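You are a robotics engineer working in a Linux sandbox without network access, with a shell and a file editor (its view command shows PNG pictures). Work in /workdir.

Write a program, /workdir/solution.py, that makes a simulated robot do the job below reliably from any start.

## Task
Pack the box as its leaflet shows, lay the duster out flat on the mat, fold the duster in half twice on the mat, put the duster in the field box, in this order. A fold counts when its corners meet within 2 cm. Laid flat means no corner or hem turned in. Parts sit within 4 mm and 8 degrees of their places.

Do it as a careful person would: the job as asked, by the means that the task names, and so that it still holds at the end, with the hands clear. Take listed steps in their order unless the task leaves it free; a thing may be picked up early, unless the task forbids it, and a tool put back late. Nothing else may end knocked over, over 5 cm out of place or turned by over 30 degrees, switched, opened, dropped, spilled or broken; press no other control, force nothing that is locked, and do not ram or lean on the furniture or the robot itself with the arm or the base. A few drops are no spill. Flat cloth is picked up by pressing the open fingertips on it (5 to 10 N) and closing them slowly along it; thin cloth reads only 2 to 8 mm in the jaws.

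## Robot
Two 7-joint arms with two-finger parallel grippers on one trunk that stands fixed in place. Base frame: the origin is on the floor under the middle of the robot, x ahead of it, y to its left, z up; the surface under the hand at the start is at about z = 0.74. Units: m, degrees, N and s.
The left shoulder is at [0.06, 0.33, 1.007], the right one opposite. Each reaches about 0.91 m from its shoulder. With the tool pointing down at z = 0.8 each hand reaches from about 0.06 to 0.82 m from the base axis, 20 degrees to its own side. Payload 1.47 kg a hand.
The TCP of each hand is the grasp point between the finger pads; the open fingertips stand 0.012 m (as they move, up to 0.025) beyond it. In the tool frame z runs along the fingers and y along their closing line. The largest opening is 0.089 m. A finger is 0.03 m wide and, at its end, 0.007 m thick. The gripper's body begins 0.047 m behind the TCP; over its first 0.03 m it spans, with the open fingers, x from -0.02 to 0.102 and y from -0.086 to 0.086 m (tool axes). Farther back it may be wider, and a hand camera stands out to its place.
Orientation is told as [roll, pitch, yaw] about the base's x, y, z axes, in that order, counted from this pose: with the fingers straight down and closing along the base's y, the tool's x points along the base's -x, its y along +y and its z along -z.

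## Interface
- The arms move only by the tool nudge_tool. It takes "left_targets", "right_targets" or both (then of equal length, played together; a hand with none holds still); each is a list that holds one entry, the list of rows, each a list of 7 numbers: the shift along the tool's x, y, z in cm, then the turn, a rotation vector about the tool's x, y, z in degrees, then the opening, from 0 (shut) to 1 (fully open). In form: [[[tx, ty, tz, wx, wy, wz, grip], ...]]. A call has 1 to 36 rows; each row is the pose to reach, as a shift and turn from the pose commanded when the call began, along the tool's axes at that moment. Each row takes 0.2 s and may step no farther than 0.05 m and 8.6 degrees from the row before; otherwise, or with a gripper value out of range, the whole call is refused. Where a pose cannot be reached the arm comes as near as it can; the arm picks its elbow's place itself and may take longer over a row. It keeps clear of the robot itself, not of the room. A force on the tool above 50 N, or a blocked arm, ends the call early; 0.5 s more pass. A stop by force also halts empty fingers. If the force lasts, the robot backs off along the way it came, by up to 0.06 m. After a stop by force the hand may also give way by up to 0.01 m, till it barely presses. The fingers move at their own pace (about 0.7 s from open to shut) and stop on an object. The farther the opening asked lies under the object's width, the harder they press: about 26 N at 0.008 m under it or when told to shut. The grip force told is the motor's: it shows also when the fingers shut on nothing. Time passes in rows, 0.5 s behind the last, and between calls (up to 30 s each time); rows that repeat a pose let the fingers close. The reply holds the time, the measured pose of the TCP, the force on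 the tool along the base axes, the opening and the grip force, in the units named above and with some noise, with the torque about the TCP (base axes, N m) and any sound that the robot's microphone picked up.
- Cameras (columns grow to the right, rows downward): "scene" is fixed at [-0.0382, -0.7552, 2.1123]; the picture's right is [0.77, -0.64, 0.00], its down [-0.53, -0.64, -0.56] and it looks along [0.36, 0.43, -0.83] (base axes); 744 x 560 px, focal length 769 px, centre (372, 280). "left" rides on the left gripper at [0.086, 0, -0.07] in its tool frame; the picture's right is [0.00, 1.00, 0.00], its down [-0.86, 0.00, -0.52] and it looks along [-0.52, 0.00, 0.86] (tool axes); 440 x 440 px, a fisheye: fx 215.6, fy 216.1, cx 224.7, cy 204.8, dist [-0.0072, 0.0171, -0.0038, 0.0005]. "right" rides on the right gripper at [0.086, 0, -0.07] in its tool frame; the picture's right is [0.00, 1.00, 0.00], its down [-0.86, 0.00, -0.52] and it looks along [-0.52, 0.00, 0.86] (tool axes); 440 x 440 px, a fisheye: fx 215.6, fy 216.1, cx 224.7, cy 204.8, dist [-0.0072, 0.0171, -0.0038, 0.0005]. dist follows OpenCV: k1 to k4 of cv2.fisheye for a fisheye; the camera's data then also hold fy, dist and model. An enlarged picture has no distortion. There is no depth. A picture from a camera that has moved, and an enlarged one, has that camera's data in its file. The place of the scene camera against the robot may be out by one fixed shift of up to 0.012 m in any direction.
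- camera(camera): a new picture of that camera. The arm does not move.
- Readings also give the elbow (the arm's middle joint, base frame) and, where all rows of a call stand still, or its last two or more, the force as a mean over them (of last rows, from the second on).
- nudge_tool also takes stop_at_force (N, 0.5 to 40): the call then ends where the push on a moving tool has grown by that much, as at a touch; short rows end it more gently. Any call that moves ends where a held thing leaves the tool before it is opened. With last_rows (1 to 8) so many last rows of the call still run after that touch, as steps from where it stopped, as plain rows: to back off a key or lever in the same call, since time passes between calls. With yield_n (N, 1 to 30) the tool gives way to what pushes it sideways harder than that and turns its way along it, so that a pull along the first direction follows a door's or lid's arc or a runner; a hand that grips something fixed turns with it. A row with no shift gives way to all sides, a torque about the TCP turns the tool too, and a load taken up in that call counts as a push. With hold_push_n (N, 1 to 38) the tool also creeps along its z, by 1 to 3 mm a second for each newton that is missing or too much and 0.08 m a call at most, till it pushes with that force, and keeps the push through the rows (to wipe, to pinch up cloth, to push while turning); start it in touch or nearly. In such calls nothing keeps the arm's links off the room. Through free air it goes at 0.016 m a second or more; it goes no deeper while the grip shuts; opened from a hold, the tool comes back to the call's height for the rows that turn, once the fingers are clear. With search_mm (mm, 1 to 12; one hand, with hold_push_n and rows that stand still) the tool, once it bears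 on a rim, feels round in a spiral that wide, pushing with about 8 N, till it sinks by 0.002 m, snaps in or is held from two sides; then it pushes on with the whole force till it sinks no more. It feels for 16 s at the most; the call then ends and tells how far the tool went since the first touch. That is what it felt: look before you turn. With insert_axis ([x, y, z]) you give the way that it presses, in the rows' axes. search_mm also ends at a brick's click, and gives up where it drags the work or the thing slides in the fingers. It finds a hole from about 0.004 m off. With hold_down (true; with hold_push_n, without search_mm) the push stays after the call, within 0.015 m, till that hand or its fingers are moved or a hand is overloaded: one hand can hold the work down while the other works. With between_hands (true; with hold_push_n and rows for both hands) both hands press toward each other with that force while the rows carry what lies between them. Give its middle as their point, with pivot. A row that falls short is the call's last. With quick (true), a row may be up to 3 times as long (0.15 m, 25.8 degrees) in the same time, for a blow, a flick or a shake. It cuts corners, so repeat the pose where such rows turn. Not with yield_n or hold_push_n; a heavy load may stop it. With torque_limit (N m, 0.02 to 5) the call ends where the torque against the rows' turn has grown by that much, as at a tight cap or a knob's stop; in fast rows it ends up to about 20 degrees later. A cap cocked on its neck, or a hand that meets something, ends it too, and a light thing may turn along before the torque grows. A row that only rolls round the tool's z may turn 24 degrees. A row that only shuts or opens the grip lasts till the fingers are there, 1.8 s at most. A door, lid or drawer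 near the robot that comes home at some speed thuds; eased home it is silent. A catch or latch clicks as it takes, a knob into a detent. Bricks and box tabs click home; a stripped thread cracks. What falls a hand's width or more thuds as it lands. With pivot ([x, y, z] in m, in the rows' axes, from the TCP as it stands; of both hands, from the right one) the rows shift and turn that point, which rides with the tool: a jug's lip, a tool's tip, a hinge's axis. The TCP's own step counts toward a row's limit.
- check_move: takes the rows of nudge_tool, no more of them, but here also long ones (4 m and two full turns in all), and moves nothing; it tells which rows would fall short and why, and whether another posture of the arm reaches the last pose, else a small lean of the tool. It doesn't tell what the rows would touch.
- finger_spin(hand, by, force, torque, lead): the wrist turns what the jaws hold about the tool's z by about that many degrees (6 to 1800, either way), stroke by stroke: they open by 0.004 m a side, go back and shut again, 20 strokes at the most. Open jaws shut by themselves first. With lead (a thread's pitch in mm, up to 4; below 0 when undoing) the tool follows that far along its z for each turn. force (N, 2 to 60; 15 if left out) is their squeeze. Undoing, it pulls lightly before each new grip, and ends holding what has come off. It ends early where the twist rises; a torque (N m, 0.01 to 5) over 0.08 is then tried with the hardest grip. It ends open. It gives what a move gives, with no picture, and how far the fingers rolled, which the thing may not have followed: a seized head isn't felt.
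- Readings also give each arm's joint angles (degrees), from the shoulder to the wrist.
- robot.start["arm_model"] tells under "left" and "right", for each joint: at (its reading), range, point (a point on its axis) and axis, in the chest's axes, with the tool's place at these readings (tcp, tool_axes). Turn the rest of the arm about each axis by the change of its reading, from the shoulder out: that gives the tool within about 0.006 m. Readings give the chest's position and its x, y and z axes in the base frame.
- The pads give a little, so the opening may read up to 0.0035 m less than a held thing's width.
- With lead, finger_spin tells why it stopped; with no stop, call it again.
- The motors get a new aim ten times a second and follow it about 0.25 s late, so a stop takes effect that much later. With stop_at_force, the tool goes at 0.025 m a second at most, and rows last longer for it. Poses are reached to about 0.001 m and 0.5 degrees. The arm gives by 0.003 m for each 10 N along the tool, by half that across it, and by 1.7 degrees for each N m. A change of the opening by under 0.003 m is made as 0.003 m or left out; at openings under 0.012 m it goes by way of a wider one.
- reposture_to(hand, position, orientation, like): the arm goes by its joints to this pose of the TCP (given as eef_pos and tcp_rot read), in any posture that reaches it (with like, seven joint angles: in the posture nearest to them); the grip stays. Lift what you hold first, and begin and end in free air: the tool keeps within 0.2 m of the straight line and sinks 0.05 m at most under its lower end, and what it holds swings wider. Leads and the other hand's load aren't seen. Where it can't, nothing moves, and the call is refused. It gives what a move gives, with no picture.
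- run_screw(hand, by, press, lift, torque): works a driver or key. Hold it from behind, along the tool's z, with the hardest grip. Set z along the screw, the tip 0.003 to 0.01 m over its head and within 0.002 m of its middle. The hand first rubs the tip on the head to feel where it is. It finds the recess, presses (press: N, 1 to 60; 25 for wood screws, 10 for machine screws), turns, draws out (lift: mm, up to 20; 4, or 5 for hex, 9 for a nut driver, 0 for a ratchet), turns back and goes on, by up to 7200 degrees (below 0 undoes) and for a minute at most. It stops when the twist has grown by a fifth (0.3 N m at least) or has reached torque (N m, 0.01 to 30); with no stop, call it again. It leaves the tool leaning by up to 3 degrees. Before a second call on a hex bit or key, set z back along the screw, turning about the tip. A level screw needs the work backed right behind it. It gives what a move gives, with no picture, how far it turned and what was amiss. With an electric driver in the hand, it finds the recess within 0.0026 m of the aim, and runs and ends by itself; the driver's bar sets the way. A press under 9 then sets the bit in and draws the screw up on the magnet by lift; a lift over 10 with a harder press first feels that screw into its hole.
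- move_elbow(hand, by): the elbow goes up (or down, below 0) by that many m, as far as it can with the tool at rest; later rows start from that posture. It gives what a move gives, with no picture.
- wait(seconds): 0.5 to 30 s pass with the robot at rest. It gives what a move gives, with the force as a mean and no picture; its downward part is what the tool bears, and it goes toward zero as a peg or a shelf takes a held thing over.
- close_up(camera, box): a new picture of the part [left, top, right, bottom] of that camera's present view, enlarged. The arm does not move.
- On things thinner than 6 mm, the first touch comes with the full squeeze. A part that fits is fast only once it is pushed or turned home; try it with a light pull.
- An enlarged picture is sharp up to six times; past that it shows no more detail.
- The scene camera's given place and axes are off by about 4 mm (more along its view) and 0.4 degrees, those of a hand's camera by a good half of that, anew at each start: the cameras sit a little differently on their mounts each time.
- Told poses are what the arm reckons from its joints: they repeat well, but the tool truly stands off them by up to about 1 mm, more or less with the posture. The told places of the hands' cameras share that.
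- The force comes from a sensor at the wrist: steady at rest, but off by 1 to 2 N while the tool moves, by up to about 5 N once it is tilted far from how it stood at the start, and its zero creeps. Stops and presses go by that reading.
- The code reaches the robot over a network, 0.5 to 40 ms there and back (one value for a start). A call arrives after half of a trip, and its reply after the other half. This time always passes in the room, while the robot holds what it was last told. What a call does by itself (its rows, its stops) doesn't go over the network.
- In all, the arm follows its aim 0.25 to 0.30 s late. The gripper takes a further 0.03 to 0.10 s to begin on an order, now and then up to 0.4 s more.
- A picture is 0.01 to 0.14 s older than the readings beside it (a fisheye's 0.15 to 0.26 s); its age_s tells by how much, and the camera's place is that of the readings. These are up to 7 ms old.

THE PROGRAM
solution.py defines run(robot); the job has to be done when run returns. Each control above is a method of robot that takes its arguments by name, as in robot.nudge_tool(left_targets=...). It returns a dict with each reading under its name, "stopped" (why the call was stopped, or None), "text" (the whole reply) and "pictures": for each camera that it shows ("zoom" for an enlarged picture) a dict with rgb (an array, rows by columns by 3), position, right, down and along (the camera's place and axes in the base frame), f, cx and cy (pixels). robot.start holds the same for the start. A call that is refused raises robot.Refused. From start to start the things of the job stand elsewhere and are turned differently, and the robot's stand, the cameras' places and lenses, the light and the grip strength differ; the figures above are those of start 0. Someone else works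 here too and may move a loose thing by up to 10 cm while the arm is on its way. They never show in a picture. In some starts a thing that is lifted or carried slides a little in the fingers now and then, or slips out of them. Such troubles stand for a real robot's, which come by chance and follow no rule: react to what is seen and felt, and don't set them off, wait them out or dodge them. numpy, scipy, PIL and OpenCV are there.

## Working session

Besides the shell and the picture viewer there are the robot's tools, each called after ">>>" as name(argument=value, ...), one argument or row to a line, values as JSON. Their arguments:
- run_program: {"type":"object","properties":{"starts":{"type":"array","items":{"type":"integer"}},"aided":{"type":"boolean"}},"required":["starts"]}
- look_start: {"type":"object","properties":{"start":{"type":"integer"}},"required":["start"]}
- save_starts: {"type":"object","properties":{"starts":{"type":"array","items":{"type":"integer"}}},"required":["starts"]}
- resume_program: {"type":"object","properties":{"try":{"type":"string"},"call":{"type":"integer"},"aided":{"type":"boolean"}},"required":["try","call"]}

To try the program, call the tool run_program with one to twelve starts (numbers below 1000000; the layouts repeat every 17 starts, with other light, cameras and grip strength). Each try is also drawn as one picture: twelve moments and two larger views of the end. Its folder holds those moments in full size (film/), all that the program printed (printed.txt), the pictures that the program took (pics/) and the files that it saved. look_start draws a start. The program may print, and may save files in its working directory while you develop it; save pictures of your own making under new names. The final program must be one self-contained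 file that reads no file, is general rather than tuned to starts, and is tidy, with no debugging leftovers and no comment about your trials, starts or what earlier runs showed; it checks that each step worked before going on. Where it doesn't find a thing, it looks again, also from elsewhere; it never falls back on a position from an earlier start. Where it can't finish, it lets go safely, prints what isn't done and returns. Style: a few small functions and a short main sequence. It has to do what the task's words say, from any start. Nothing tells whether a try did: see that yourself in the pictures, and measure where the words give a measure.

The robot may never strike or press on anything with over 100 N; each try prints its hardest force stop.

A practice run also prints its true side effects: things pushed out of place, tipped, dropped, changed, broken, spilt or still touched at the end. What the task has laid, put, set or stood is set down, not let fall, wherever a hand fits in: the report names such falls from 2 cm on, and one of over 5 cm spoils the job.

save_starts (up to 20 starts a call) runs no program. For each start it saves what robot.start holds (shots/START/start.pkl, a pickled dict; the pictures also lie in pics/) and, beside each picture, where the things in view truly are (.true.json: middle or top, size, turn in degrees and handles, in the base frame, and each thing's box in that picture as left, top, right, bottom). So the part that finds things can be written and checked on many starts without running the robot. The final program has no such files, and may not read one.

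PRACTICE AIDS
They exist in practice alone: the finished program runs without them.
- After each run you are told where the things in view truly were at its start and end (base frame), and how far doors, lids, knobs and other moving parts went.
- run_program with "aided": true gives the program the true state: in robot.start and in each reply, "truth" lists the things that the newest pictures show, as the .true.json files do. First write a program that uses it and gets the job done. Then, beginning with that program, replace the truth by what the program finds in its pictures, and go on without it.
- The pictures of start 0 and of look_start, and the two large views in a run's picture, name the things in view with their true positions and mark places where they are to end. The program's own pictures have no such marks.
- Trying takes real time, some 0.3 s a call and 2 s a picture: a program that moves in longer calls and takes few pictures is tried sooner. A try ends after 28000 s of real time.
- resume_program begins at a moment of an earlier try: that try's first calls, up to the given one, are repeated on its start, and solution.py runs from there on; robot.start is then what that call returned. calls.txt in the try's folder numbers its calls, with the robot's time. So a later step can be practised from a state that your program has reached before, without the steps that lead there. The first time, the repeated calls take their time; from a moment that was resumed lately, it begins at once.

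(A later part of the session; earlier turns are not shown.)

```bash
cd /workdir && wc -l dev/*.py && cat dev/cloth.py
```

```text
   151 dev/base.py
   497 dev/cloth.py
   236 dev/cloth1.py
   342 dev/cloth_018.py
   339 dev/cloth_019.py
   396 dev/cloth_020.py
   423 dev/cloth_029.py
   464 dev/cloth_054.py
   453 dev/cloth_064.py
   481 dev/cloth_065.py
   174 dev/cloth_lib.py
   242 dev/core.py
   236 dev/core_064.py
    27 dev/dataset.py
   105 dev/debug.py
    17 dev/e1.py
    19 dev/e2.py
    30 dev/e3.py
    23 dev/e4.py
    32 dev/ev_side.py
    49 dev/fake.py
   145 dev/fit.py
    12 dev/flow.py
    24 dev/folds.py
    10 dev/guard.py
    22 dev/lay.py
    12 dev/m2.py
    18 dev/main_cloth.py
    56 dev/main_drop.py
    11 dev/main_pack.py
    27 dev/main_rec.py
    11 dev/main_t.py
   230 dev/models.py
   168 dev/models_058.py
   230 dev/models_062.py
    12 dev/mont.py
    18 dev/off.py
    45 dev/p1.py
   455 dev/pack.py
   363 dev/pack_058.py
   455 dev/pack_062.py
    15 dev/psum.py
    93 dev/see.py
    14 dev/sheet.py
    10 dev/slip.py
    15 dev/slips.py
     1 dev/t.py
    25 dev/t_box.py
    16 dev/t_box2.py
    43 dev/t_box3.py
    21 dev/t_box4.py
    30 dev/t_box5.py
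    13 dev/t_cal.py
    23 dev/t_col.py
    15 dev/t_det.py
    17 dev/t_det2.py
    10 dev/t_ex.py
    21 dev/t_ex2.py
    27 dev/t_fall.py
     5 dev/t_g2.py
    23 dev/t_glue.py
    19 dev/t_held.py
     9 dev/t_keep.py
     8 dev/t_mat.py
    10 dev/t_mat2.py
    21 dev/t_part.py
    17 dev/t_plan.py
    18 dev/t_plan2.py
    21 dev/t_reach.py
    18 dev/t_rec.py
    19 dev/t_sc.py
    17 dev/t_sc2.py
    20 dev/t_slot.py
    22 dev/t_sv.py
    30 dev/t_sv2.py
    17 dev/t_sv3.py
    13 dev/t_sv4.py
    21 dev/t_wb.py
    10 dev/t_x.py
    10 dev/tile.py
    20 dev/tools.py
    43 dev/x.py
    52 dev/x1.py
   112 dev/x10.py
   103 dev/x11.py
    24 dev/x12.py
    33 dev/x13.py
    48 dev/x14.py
    36 dev/x15.py
    40 dev/x16.py
    38 dev/x17.py
    42 dev/x18.py
    38 dev/x19.py
    31 dev/x2.py
    41 dev/x20.py
    39 dev/x21.py
    42 dev/x22.py
    10 dev/x23.py
    26 dev/x24.py
    39 dev/x25.py
    40 dev/x26.py
    37 dev/x27.py
     9 dev/x28.py
    21 dev/x29.py
    53 dev/x3.py
    27 dev/x30.py
    22 dev/x31.py
    33 dev/x32.py
    46 dev/x33.py
    12 dev/x34.py
    52 dev/x4.py
    70 dev/x5.py
    45 dev/x6.py
    62 dev/x7.py
    67 dev/x8.py
    78 dev/x9.py
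  9348 total


# ---------------------------------------------------------------- handling the duster

ONE_LAYER, TWO_LAYERS = 0.0017, 0.0021


class Nip:
    """A pinch that shuts on a point, along a heading. If it pushes, the finger ahead stands still and the other does the way."""

    def __init__(self, point, heading, yaw, opening=0.5, push=False, leans=(0, 0)):
        self.point, self.heading, self.opening, self.push, self.leans = point, heading, opening, push, leans
        self.yaw = yaw + wrap(heading + 90 - yaw, 180)

    def at(self, shut):
        lean = np.interp(shut, np.linspace(0, 1, len(self.leans)), self.leans)
        opening = self.opening * (1 - shut)
        back = self.push * opening * FULL_OPEN / 2 + (LOW - TABLE) * np.radians(lean)
        return pose([*(self.point - back * unit(self.heading)), LOW + 0.003 - retreat(opening)], self.yaw, lean * unit(self.heading), opening)


def tip_nip(tip, heading, yaw, depth=0.037, opening=0.5, leans=(0, 0)):
    """Pushes a tip of the cloth up against the finger that stands `depth` behind it."""
    return Nip(tip + depth * unit(heading), heading, yaw, opening, True, leans)


def aim(point, yaw, lean=(0, 0), grip=0.0, finger=0):
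    """The pose that puts the middle of the fingertips, or the pad of one finger (-1 or 1), at a point."""
    return pose(np.asarray(point) - orient(yaw, lean) @ [0, finger * grip * FULL_OPEN / 2, LOW - TABLE - retreat(grip)], yaw, lean, grip)


def shifted(q, heading, by, up=0.0):
    return q + [*(by * unit(heading)), up, 0, 0, 0, 0]


def opening_from(q, heading, stages):
    """Poses that open the hand while one fingertip stays and the other goes along the heading."""
    return [shifted(q, heading, t * FULL_OPEN / 2, -retreat(t)) + [0, 0, 0, 0, 0, 0, t] for t in stages]


class Strip:
    """The folded duster as seen from two opposite sides, in whose mean the camera's errors cancel."""

    def __init__(self, views, size):
        a, b = (view.fit(size, free=True) for view in views)
        self.along = wrap(a.angle + wrap(b.angle - a.angle, 180) / 2, 180)
        self.rect = Rect(*(a.centre + b.centre) / 2, self.along, *(a.size + b.size) / 2)
        self.rims = [(view.rim - rect.centre) @ self.rect.axes.T for view, rect in zip(views, (a, b))]
        self.stray = min(abs(rect.outside(view.rim)).max() for view, rect in zip(views, (a, b)))

    def middle(self, side, beyond):
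        """The point this far beyond the middle of the right (0) or the left (1) long side."""
        rim, sign, half = np.vstack(self.rims), 2 * side - 1, self.rect.size / 2
        ends = [rim[(end * rim[:, 0] > 0.8 * half[0]) & (abs(rim[:, 1]) < half[1] - 0.02)] for end in (-1, 1)]
        u = np.mean([np.polyval(np.polyfit(end[:, 1], end[:, 0], 1), sign * half[1]) for end in ends])
        v = np.median(rim[(abs(rim[:, 0] - u) < 0.03) & (sign * rim[:, 1] > 0), 1])
        return self.rect.centre + [u, v + sign * beyond] @ self.rect.axes


class Duster:
    def __init__(self, arms, mat):
        self.arms, self.mat = arms, np.asarray(mat)
        self.y = max(0.03, mat[1] - 0.025)
        self.plan = Plan(self.mat + [0.03, 0], (0.33, 0.36), TABLE + 0.004)
        self.allowed = self.plan.points[..., 1] > mat[1] - 0.312

    # ---- looking

    def parked(self, hand):
        return pose([0.55, self.mat[1] + 0.32, 1.02] if hand == 'left' else [0.42, self.mat[1] - 0.38, 1.02], 180, grip=1)

    def viewpoint(self, hand, centre, height, yaw=None):
        yaw = 180 + 90 * SIDE[hand] if yaw is None else yaw
        return reaching(hand, [*(centre - 0.04 * unit(yaw)), height], yaw, 1)

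    def look(self, hand, centre, half):
        pic = self.arms.zoom(hand, square(centre, half))
        if max(half) < 0.26 and half[0] == half[1]: keep('measure', pic, self.arms)  # debug
        return Outline(pic, self.plan, self.allowed)

    def survey(self, centre=None, half=(0.29, 0.31), height=1.12, yaw=None):
        centre = self.mat + [0.02, 0] if centre is None else centre
        self.arms.aim_camera({'left': self.viewpoint('left', centre, height, yaw), 'right': self.parked('right')})
        return self.look('left', centre, half)

    def measure(self, centre, size):
        """The duster's rectangle, as the mean of two opposite views in which the camera's errors cancel, and how far its outline strays."""
        half = [np.hypot(*size) / 2 + 0.02] * 2
        turns = (90, 270) if self.arms.now('left')[3] < 180 else (270, 90)
        views = [self.survey(centre, half, 0.9 + size[0] / 2, yaw) for yaw in turns]
        strip = Strip(views, size)
        show('measure', draw(views[1], rect=strip.rect)[100:600, 100:640])  # debug
        note('MEASURE', strip.rect.centre, strip.rect.size, round(strip.along, 1), 'stray', round(strip.stray, 4))  # debug
        return strip

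    def hang_length(self, holder):
        arms = self.arms
        top = arms.pos(holder) + (LOW - TABLE) * arms.axes(holder)[:, 2]
        pic = arms.picture(OTHER[holder])
        across = unit(bearing(top - pic['position']) + 90)
        u, z = np.meshgrid(np.arange(-0.13, 0.13, 0.002), np.arange(top[2], TABLE - 0.06, -0.002))
        points = np.dstack([top[0] + u * across[0], top[1] + u * across[1], z])
        mask = largest(sample(pic, points, yellowness(pic['rgb'])) > 0.13)
        return max(0.22, top[2] - z[mask].min(initial=top[2]))

    # ---- pinching, carrying and letting go

    def in_reach(self, hand, q):
        """Whether the hand can work in this pose, clear of its own shoulder and of what stands round the mat."""
        body = hull(q) - self.mat
        by_the_parts = body[:, 0].min() < 0.04 and body[:, 0].max() > -0.05
        # Close to its shoulder an arm swings its elbow out, the left one toward the wall beside the mat.
        closest = max(0.21, 0.275 - 0.5 * self.mat[1]) if hand == 'left' else 0.21
        return (q[0] > 0.215 and abs(q[1] - self.mat[1]) < 0.29 and body[:, 0].max() < 0.285
                and not (by_the_parts and body[:, 1].min() < -0.325)
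                and dist(q[:2], SHOULDER[hand][:2]) > closest and wrist_span(hand, [*q[:2], 0.86]) < 0.645)

    def carry(self, ways, holders, **options):
        arrived = self.arms.move(ways, **options)
        if any(self.arms.width(h) < 0.0008 for h in holders):
            raise Trouble('the duster slipped')
        if not arrived and 'stop_at_force' not in options:
            raise Trouble('a hand was stopped on its way')

    def lift_off(self, hands):
        self.arms.move({h: [self.arms.now(h) + 0.09 * UP] for h in hands})

    def touch(self, poses, force):
        if not all(self.in_reach(h, q) for h, q in poses.items()):
            raise Trouble('the place is out of reach')
        self.carry({h: [q + 0.09 * UP] for h, q in poses.items()}, (), quick=True)
        for hand in poses:
            self.arms.lift_elbow(hand)
        self.carry({h: [q + 0.02 * UP, q] for h, q in poses.items()}, ())
        self.arms.send({h: [q] * 4 for h, q in poses.items()}, hold_push_n=force)

    def rub(self, nips, stages, force):
        """Works the fingers along the cloth under a light press."""
        sunk = {h: self.arms.pos(h)[2] - nip.at(round(stages[0]))[2] for h, nip in nips.items()}
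        self.arms.send({h: [nip.at(t) + [*(0.0006 * (i % 2) * (not nip.push) * unit(nip.yaw)), sunk[h], 0, 0, 0, 0] for i, t in enumerate(stages)]
                        for h, nip in nips.items()}, hold_push_n=force)

    def pinch(self, nips, force=6):
        """Pinches the cloth; tells which hands came up empty."""
        self.touch({h: nip.at(0) for h, nip in nips.items()}, force)
        self.rub(nips, np.r_[np.linspace(0.1, 1, 10), 1], force)
        note('widths', {h: self.arms.width(h) for h in nips})  # debug
        return [h for h in nips if self.arms.width(h) < ONE_LAYER]

    def unpinch(self, nips):
        """Lets go by the reverse of the pinch, which draws the pleat flat again."""
        self.arms.send({h: [nip.at(1)] * 4 for h, nip in nips.items()}, hold_push_n=5)
        self.rub(nips, np.linspace(0.85, 0, 8), 5)
        self.lift_off(nips)

    def take(self, hands, find):
        """Pinches the tips that find(hand) names as (point, inward heading, yaw), trying deeper after a miss."""
        for depth, opening, force in ((0.037, 0.5, 6), (0.042, 0.55, 10), (0.055, 0.5, 8)):
            hands = self.pinch({h: tip_nip(*find(h), depth, opening) for h in hands}, force)
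            if not hands:
                return
            self.arms.move({h: [self.arms.now(h) + 0.03 * UP] for h in hands})
        raise Trouble('the pinch does not take')

    def release(self, hands, gap=0.17):
        arms = self.arms
        arms.move({h: [arms.but(h, grip=arms.width(h) / FULL_OPEN + gap)] for h in hands})
        arms.move({h: [arms.now(h) + 0.09 * UP] for h in hands}, step=0.03)

    def plough(self, outward, hover):
        """Lets go of corners: opens outward under a light press, then strokes the pleat out just above the cloth."""
        arms = self.arms
        arms.send({h: [arms.now(h) - 0.004 * UP] * 4 for h in outward}, hold_push_n=3)
        arms.send({h: [arms.now(h) + [*(unit(b) * t * FULL_OPEN / 2), -retreat(t), 0, 0, 0, t] for t in (0.1, 0.17, 0.25, 0.32, 0.4, 0.4)]
                   for h, b in outward.items()}, hold_push_n=3)
        strokes = {h: arms.now(h) + hover * UP for h in outward}
        for h, q in strokes.items():
            ends = (q + [*(d * unit(outward[h])), 0, 0, 0, 0, 0] for d in (0.055, 0.045, 0.035, 0.025, 0.015))
            strokes[h] = [q, next((end for end in ends if self.in_reach(h, end)), q)]
        arms.move(strokes, step=0.007)
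        self.lift_off(outward)

    def let_go(self):
        """Sets down on the mat whatever the hands still hold, and parks the others."""
        arms = self.arms
        full = [h for h in HANDS if arms.grip[h] < 0.05 and arms.width(h) > 0.0008]
        for h in HANDS:
            arms.lift_elbow(h)
            if h not in full:
                arms.move({h: [arms.but(h, [max(arms.pos(h)[0], 0.3), arms.pos(h)[1], max(arms.pos(h)[2], 0.95)], grip=0.5), self.parked(h)]})
        if full:
            middle = np.mean([arms.pos(h) for h in full], 0)
            above = {h: arms.now(h) + max(0, 0.95 - middle[2]) * UP for h in full}
            over = {h: q + [0.46 - middle[0], self.y - middle[1], 0, 0, 0, 0, 0] for h, q in above.items()}
            arms.move({h: [above[h], q, pose([*q[:2], LOW + 0.02], q[3])] for h, q in over.items()})
            self.release(full)

    def pair(self, legs, width, yaws):
        """Ways for both hands, `width` apart, through legs of (middle, height, bearing of their line)."""
        return {h: [reaching(h, [*(middle + SIDE[h] * width / 2 * unit(line)), LOW + height], yaws[h]) for middle, height, line in legs]
                for h in HANDS}

    def hoist(self, middle, height, line, yaws):
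        """Lifts the cloth as it lies between the hands, and carries it to hang at this place; returns their distance."""
        left, right = (self.arms.now(h) for h in HANDS)
        width, was = dist(left[:2], right[:2]) + 0.003, line + wrap(bearing(left - right) - line)
        first = np.clip((left + right)[:2] / 2, [0.33, self.y - 0.1], [0.58, self.y + 0.1])
        ways = {h: [] for h in HANDS}
        for t in np.linspace(0, 1, 2 + int(abs(line - was) / 12)):
            turned = {h: q[3] + (yaws[h] - q[3]) * t for h, q in zip(HANDS, (left, right))}
            for h, way in self.pair([(first + (middle - first) * t, height, was + (line - was) * t)], width, turned).items():
                ways[h] += way
        self.carry(ways, HANDS, step=0.035)
        return width

    def stretch(self, middle, height, span, yaws):
        """Hangs the cloth from both hands and pulls it taut from about this span; returns the true span."""
        place = [(middle, height, 90)]
        self.carry(self.pair(place, span - 0.03, yaws), HANDS, step=0.04)
        self.carry(self.pair(place, span + 0.07, yaws), HANDS, step=0.003, stop_at_force=2.0)
        note('stretched', round(span, 3), round(dist(self.arms.pos('left'), self.arms.pos('right')), 3))  # debug
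        return dist(self.arms.pos('left')[:2], self.arms.pos('right')[:2]) - 0.006

    def lay(self, start, end, hang, width, yaws, line=90):
        """Lowers the hanging cloth while drawing it out on the mat."""
        way = unit(bearing(end - start))
        self.carry(self.pair([(start, hang + 0.005, line), (start + 0.06 * way, hang - 0.025, line),
                              (end - 0.035 * way, 0.02, line), (end, 0.005, line)], width, yaws), HANDS, step=0.025)

    def runway(self, hang):
        """The near and the far end of the hands' way when they lay out cloth that hangs this long."""
< truncated lines 350-373 >
...      watch = pose([0.45, self.mat[1] - 0.36 * s, 1.04], 180 - 90 * s, (0, 28 * s), 1)
        self.carry({holder: [reaching(holder, (arms.pos(holder) + top) / 2, arms.now(holder)[3]), reaching(holder, top, 180)],
                    picker: [watch]}, [holder])
        length = self.hang_length(holder)
        note('hang', length)  # debug
        a = [0.46, top[1], min(top[2], LOW + length + 0.03)]
        b = [0.46, self.mat[1] + (0.25 if s > 0 else -0.23), max(LOW + length - 0.15, 0.8)]
        view = self.viewpoint(picker, np.array([0.46, self.mat[1] - 0.14 * s]), 1.04)
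        self.carry({holder: [reaching(holder, p, 180) for p in (a, b)], picker: [watch, view]}, [holder], step=0.035)

        def find(_):
            arms.aim_camera({picker: view})
            o = self.look(picker, [0.46, self.mat[1] + 0.02 * s], (0.17, 0.19))
            end = o.rim[np.argmax(np.linalg.norm(o.rim - b[:2], axis=1) * (s * (o.rim[:, 1] - b[1]) < 0))]
            tip = next((t for t in o.tips() if dist(t[0], end) < 0.02), (end, bearing(b[:2] - end)))
            show('trail', draw(o, [tip[0]]))  # debug
            return tip[0], tip[1], 180
        self.take([picker], find)
        return length

    def third_corner(self):
        """With the cloth laid out double along its diagonal, a corner next to the one that the left hand holds."""
        held = self.arms.pos('left')[:2]
        self.arms.aim_camera({'right': self.viewpoint('right', np.array([0.45, self.y - 0.07]), 1.12)})
        o = self.look('right', [0.45, self.y], (0.22, 0.27))
        tips = [t for t in o.tips() if t[0][0] > held[0] + 0.1 and 0.24 < dist(t[0], held) < 0.43]
        show('W', draw(o, [t[0] for t in tips]))  # debug
        if not tips:
            raise Trouble('no third corner shows')
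        tip = min(tips, key=lambda t: abs(dist(t[0], held) - 0.375) + 0.0005 * abs(t[2] - 90))
        return tip[0], tip[1], 270

    def unfurl(self, holder):
        """Finds two opposite corners by hanging, then a third, and draws the duster out by the side between them."""
        arms = self.arms
        for enough in (0.475, 0.475, 0.45, 0.43, 0):
            length = self.trail(holder)
            if length > enough:
                break
            self.carry({holder: [arms.but(holder, [*arms.pos(holder)[:2], LOW + 0.03], lean=(0, 0))]}, HANDS)
            self.release([holder])
            holder = OTHER[holder]
        yaws, (near, far) = dict.fromkeys(HANDS, 180), self.runway(0.29)
        self.lay(far, near, 0.24, self.stretch(far, 0.27, length - 0.06, yaws), yaws)
        self.release(['right'], 0.45)
        self.take(['right'], lambda _: self.third_corner())
        span = dist(arms.pos('left')[:2], arms.pos('right')[:2])
        hang, yaws = 0.29 if span > 0.3 else 0.38, {'left': 225, 'right': 315}
        width = self.stretch(far, hang + 0.025, span, yaws)
        # Turning the other face down once lets a half that rides on top fall open.
        self.carry(self.pair([(near, 0.07, 90), (near + [0.03, 0], hang + 0.04, 90), (far, hang + 0.025, 90)], width, yaws), HANDS, step=0.04)
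        self.lay(far, self.runway(hang)[0], hang, width, yaws)
        self.plough({h: 135 * SIDE[h] for h in HANDS}, 0.002)

    def holds(self, outline, flip):
        """Ways to take the duster by a side, as (flaw, {hand: (tip, heading, yaw)}, the hands' turns, hanging length, way of laying)."""
        for flaw, p, q, length in outline.sides():
            facing = wrap(bearing(q - p) - 90)
            near = abs(facing) > 125
            skew = wrap(facing - 180 * near)
            tips, turns = {}, {}
            for h, tip in zip(HANDS, (p, q) if near else (q, p)):
                heading = skew - SIDE[h] * (45 if near else 135)
                turns[h] = flip * SIDE[h] * (90 if near else -90) - skew
                ends = [[x, self.y + SIDE[h] * length / 2] for x in (0.27, 0.65)]
                yaws = [y for y in heading + 90 + 180 * np.arange(-2, 4) if self.in_reach(h, tip_nip(tip, heading, y).at(0))]
                strains = {y: max(wrist_turn(h, tip, y), *(wrist_turn(h, e, y + turns[h]) for e in ends)) for y in yaws}
                if strains and min(strains.values()) < 155:
                    tips[h] = (tip, heading, min(strains, key=strains.get))
            if len(tips) == 2 and abs(skew) < 110:
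                yield flaw, tips, turns, 0.29 if length > 0.35 else 0.38, -1 if near != flip else 1

    def redraw(self, tips, turns, hang, way):
        """Hangs the duster by the two corners of a side and draws it out again."""
        self.take(HANDS, tips.get)
        yaws = {h: self.arms.now(h)[3] + turns[h] for h in HANDS}
        start, end = np.array(self.runway(hang)[::way]) + [0.02 * (way < 0), 0]
        self.lay(start, end, hang, self.hoist(start, hang + 0.03, 90, yaws), yaws)
        self.plough({h: SIDE[h] * (90 - 45 * way) for h in HANDS}, 0.002)

    def iron(self, outline, rect):
        """Sets the shut fingers behind untidy corners, two at a time, and sweeps one finger out over each."""
        arms = self.arms
        for inward in ((135, 45) if rect.centre[0] > 0.46 else (45, 135)):
            poses, sweeps, worst = {}, {}, 0
            for h in HANDS:
                u = unit(wrap(rect.angle, 90) - SIDE[h] * inward)
                corner = min(rect.corners(), key=lambda c: c @ u)
                gap = dist(corner, outline.nearest(corner))
                depth, worst = np.clip(2 * gap + 0.03, 0.075, 0.14), max(worst, gap)
                for yaw in (180 + 20 * SIDE[h], 180 + 110 * SIDE[h], 180 - 70 * SIDE[h]):
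                    end = Nip(corner + 0.03 * u, bearing(u), yaw).at(1)
                    if h not in poses and self.in_reach(h, end) and wrist_turn(h, end, end[3]) < 155:
                        poses[h], sweeps[h] = Nip(corner + depth * u, bearing(u), yaw).at(1), u * (0.03 - depth)
            if poses and (worst > 0.006 or outline.area < 0.985 * DUSTER.prod()):
                self.touch(poses, 4)
                arms.send({h: [arms.now(h) + [*(sweeps[h] * t), -retreat(t), 0, 0, 0, t] for t in np.r_[np.linspace(0.15, 1, 13), 1]]
                           for h in poses}, hold_push_n=4)
                self.lift_off(poses)

    def lay_flat(self, last=None):
        """Works on the duster until it shows its whole outline; returns its rectangle."""
        redraws = 0
        for attempt in range(14):
            try:
                outline = self.survey()
                share = outline.area / DUSTER.prod()
                rect = outline.fit(DUSTER, free=share > 0.96)
                gap, stray = outline.corner_gaps(rect).max(), abs(rect.outside(outline.rim)).max()
                report(self, outline, rect, str(last))  # debug
                allowed = (0.011 if last == 'ironed' else 0.008) + 0.005 * (attempt > 5 and share > 1)
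                if last != 'misplaced' and share > 0.975 and stray < allowed + 0.002 and gap < allowed:
                    return rect
                if self.arms.state['time_s'] > CAP: break  # debug
                was, last = last, 'failed'
                hold = min(self.holds(outline, redraws % 3 == 2), key=lambda c: c[0], default=None)
                if share > 0.93 and was not in ('ironed', 'misplaced'):
                    self.iron(outline, rect)
                    last = 'ironed'
                elif hold and share > 0.6 and was != 'failed':
                    redraws += 1
                    note('HOLD', round(hold[0], 3), hold[2:])  # debug
                    show('hold', draw(outline, [t[0] for t in hold[1].values()])[40:640, 60:660])  # debug
                    self.redraw(*hold[1:])
                    last = 'redrawn'
                else:
                    self.unfurl(self.grab(outline, attempt % 2))
                    last = 'unfurled'
            except Trouble as trouble:
                note('TROUBLE', trouble)  # debug
                self.let_go()
        raise Trouble('the duster does not lie flat')

    # ---- folding

    def check_fold(self, centre, size):
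        strip = self.measure(centre, size)
        meet(self.arms, 'fold', strip.rect)  # debug
        if strip.stray > 0.025 or (abs(strip.rect.size - size) > 0.025).any():
            raise Trouble('the edges of the fold do not meet')
        return strip

    def first_fold(self, rect):
        """Lifts the duster by both ends of its long middle line and lays the hanging halves down together."""
        for force in (6, 10, 14):
            flat = self.measure(rect.centre, DUSTER)
            rect = flat.rect
            line = 55 + wrap(rect.angle - 55, 180)
            ends = {h: rect.centre + SIDE[h] * (rect.size[0] / 2 - 0.014) * unit(line) for h in HANDS}
            nips = {h: Nip(ends[h], line + 90, line + 180) for h in HANDS}
            if not self.in_reach('left', nips['left'].at(0)):
                nips['left'] = Nip(ends['left'], line + 90, line)
            trace(self.arms, 'flat', line, ends)  # debug
            if not self.pinch(nips, force):
                break
            self.unpinch(nips)
        else:
            raise Trouble('the pinch does not take')
        trace(self.arms, 'pinch1', line, ends)  # debug
        centre, way = np.array([0.457, max(0.02, self.mat[1] - 0.1)]), unit(102)
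        yaws, start = {h: nip.yaw - line + 12 for h, nip in nips.items()}, centre - 0.145 * way
        width = self.hoist(start, 0.16, 12, yaws)
        trace(self.arms, 'hang1', 12)  # debug
        self.lay(start, centre + 0.06 * way, 0.135, width, yaws, 12)
        self.release(HANDS)
        return self.check_fold(centre, DUSTER * [1.01, 0.51])

    def pinch_strip(self, strip, hover, force):
        """Pinches the middle of the crease and, pushing the upper layer's edge aside, that of the lower layer at the open side."""
        arms = self.arms
        nips = {'left': Nip(strip.middle(1, -INSET), strip.along, strip.along + 270), 'right': Nip(strip.middle(0, 0.015 - LAP), strip.along, strip.along + 90)}
        trace(arms, 'strip', strip.along, {h: nip.point for h, nip in nips.items()})  # debug
        left, right = (nips[h].at(0) for h in HANDS)
        beside = shifted(right, strip.along - 90, 0.025)
        self.carry({'left': [left + 0.09 * UP], 'right': [beside + 0.09 * UP]}, (), quick=True)
        self.carry({'left': [left + 0.02 * UP], 'right': [beside + 0.02 * UP, beside]}, ())
        arms.send({'right': [beside] * 5}, hold_push_n=2.5)
        rise = (arms.pos('right')[2] - beside[2] + hover) * UP
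        note('TOUCH', arms.pos('right')[2], arms.force('right'))  # debug
        arms.send({'right': [beside + 0.008 * UP]})
        arms.move({'right': [beside + rise, right + rise]}, step=0.005)
        arms.move({'left': [left]})
        arms.send({'left': [left] * 4, 'right': [arms.now('right')] * 4}, hold_push_n=force)
        self.rub(nips, np.r_[np.linspace(0.1, 1, 10), 1], force)
        trace(arms, 'pinch2', strip.along, {h: nip.point for h, nip in nips.items()})  # debug
        note('widths', {h: self.arms.width(h) for h in nips})  # debug
        return nips

    def second_fold(self, strip):
        """Lifts the strip by its middle and lays the hanging halves down together."""
        for hover, force in ((0.003, 7), (0.004, 10), (0.003, 10)):
            nips = self.pinch_strip(strip, hover, force)
            if all(self.arms.width(h) > ONE_LAYER for h in HANDS):
                break
            self.unpinch(nips)
            strip = self.check_fold(strip.rect.centre, DUSTER * [1.01, 0.51])
        else:
            raise Trouble('the pinch does not take')
        arms, along, across = self.arms, unit(strip.along), unit(strip.along + 90)
        both = arms.width('left') > 0.0033
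        spots = {'left': nips['left'].point, 'right': nips['right'].point - PULL * both * across}
        way = lambda *legs: {h: [aim([*(spots[h] + u * along), TABLE + z], nips[h].yaw, lean * along) for u, z, lean in legs] for h in HANDS}
        self.carry(way((0, 0.09, 0), (0.01, 0.22, 0), (0.19, 0.22, 0)), HANDS, step=0.028)
        if both:
            # The upper layer's edge catches in the right jaws and hangs too high; tipping them draws it out.
            upright = way((0.19, 0.22, 0))['right'][0]
            tipped = aim([*(spots['right'] + 0.19 * along), TABLE + 0.22], nips['right'].yaw, 25 * across)
            self.carry({'right': [tipped, tipped, tipped, upright]}, HANDS)
        trace(self.arms, 'hang2', strip.along)  # debug
        note('widths', {h: self.arms.width(h) for h in nips})  # debug
        self.carry(way((0.18, 0.205, 0), (0.14, 0.18, 0), (0.045, 0.168, 5)), HANDS, step=0.025)
        trace(self.arms, 'drag', strip.along)  # debug
        self.carry(way((-0.02, 0.11, 15), (-0.08, 0.04, 22), (-0.115, 0.018, 22)), HANDS, step=0.025)
        trace(self.arms, 'down', strip.along)  # debug
        arms.move({h: [arms.but(h, grip=0.25)] for h in HANDS})
        arms.move({h: [shifted(arms.now(h), strip.along, -0.02, 0.03), shifted(arms.now(h), strip.along, 0, 0.11) * [1, 1, 1, 1, 0, 0, 1]] for h in HANDS}, step=0.02)
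        return self.check_fold(strip.rect.centre - 0.01 * along, DUSTER * 0.51)

    def smooth(self, packet):
        """Holds the folded duster down by its first crease and strokes the top layer's slack out to the open side."""
        arms, rect = self.arms, packet.rect
        spot = lambda v: [*(rect.at(0.72, 0) + v * rect.axes[1]), LOW + 0.008]
        poses = {'left': pose(spot(rect.size[1] / 2 + 0.003), packet.along + 270), 'right': pose(spot(-0.03), packet.along + 90)}
        self.touch(poses, 3)
        arms.send({'left': [arms.now('left')] * 4}, hold_push_n=10, hold_down=True)
        q = arms.now('right')
        arms.send({'right': [shifted(q, packet.along - 85, t) for t in np.linspace(0.004, 0.04, 9)]}, hold_push_n=3)
        self.lift_off(HANDS)

    def stow(self, packet, bay):
        """Lifts the folded duster by its crease, with one finger on the mat behind it, and draws it into the box."""
        arms, rect = self.arms, packet.rect
        arms.move({'left': [self.parked('left')]}, quick=True)
        nip = Nip(rect.at(-1, 0) + 0.03 * rect.axes[0], packet.along, 90, 0.5, True, (6, 8, 12, 20))
        if self.pinch({'right': nip}, 8):
            raise Trouble('the pinch does not take')
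        top = rect.centre + 0.05 * rect.axes[0]
        self.carry({'right': [pose([*p, LOW + z], nip.yaw) for p, z in ((nip.point + 0.01 * rect.axes[0], 0.06), (top, 0.21), (top, 0.25))]}, ['right'], step=0.028)
        note('widths', arms.width('right'))  # debug
        legs = (0.25, 0.22, 0), (0.12, 0.21, 0), (0.03, 0.175, 0), (-0.03, 0.12, 5), (-0.088, 0.02, 10)
        self.carry({'right': [pose([bay[0], bay[1] + y, LOW + z], 180, (lean, 0)) for y, z, lean in legs]}, ['right'], step=0.025)
        self.release(['right'])
        meet(arms, 'stowed')  # debug
```

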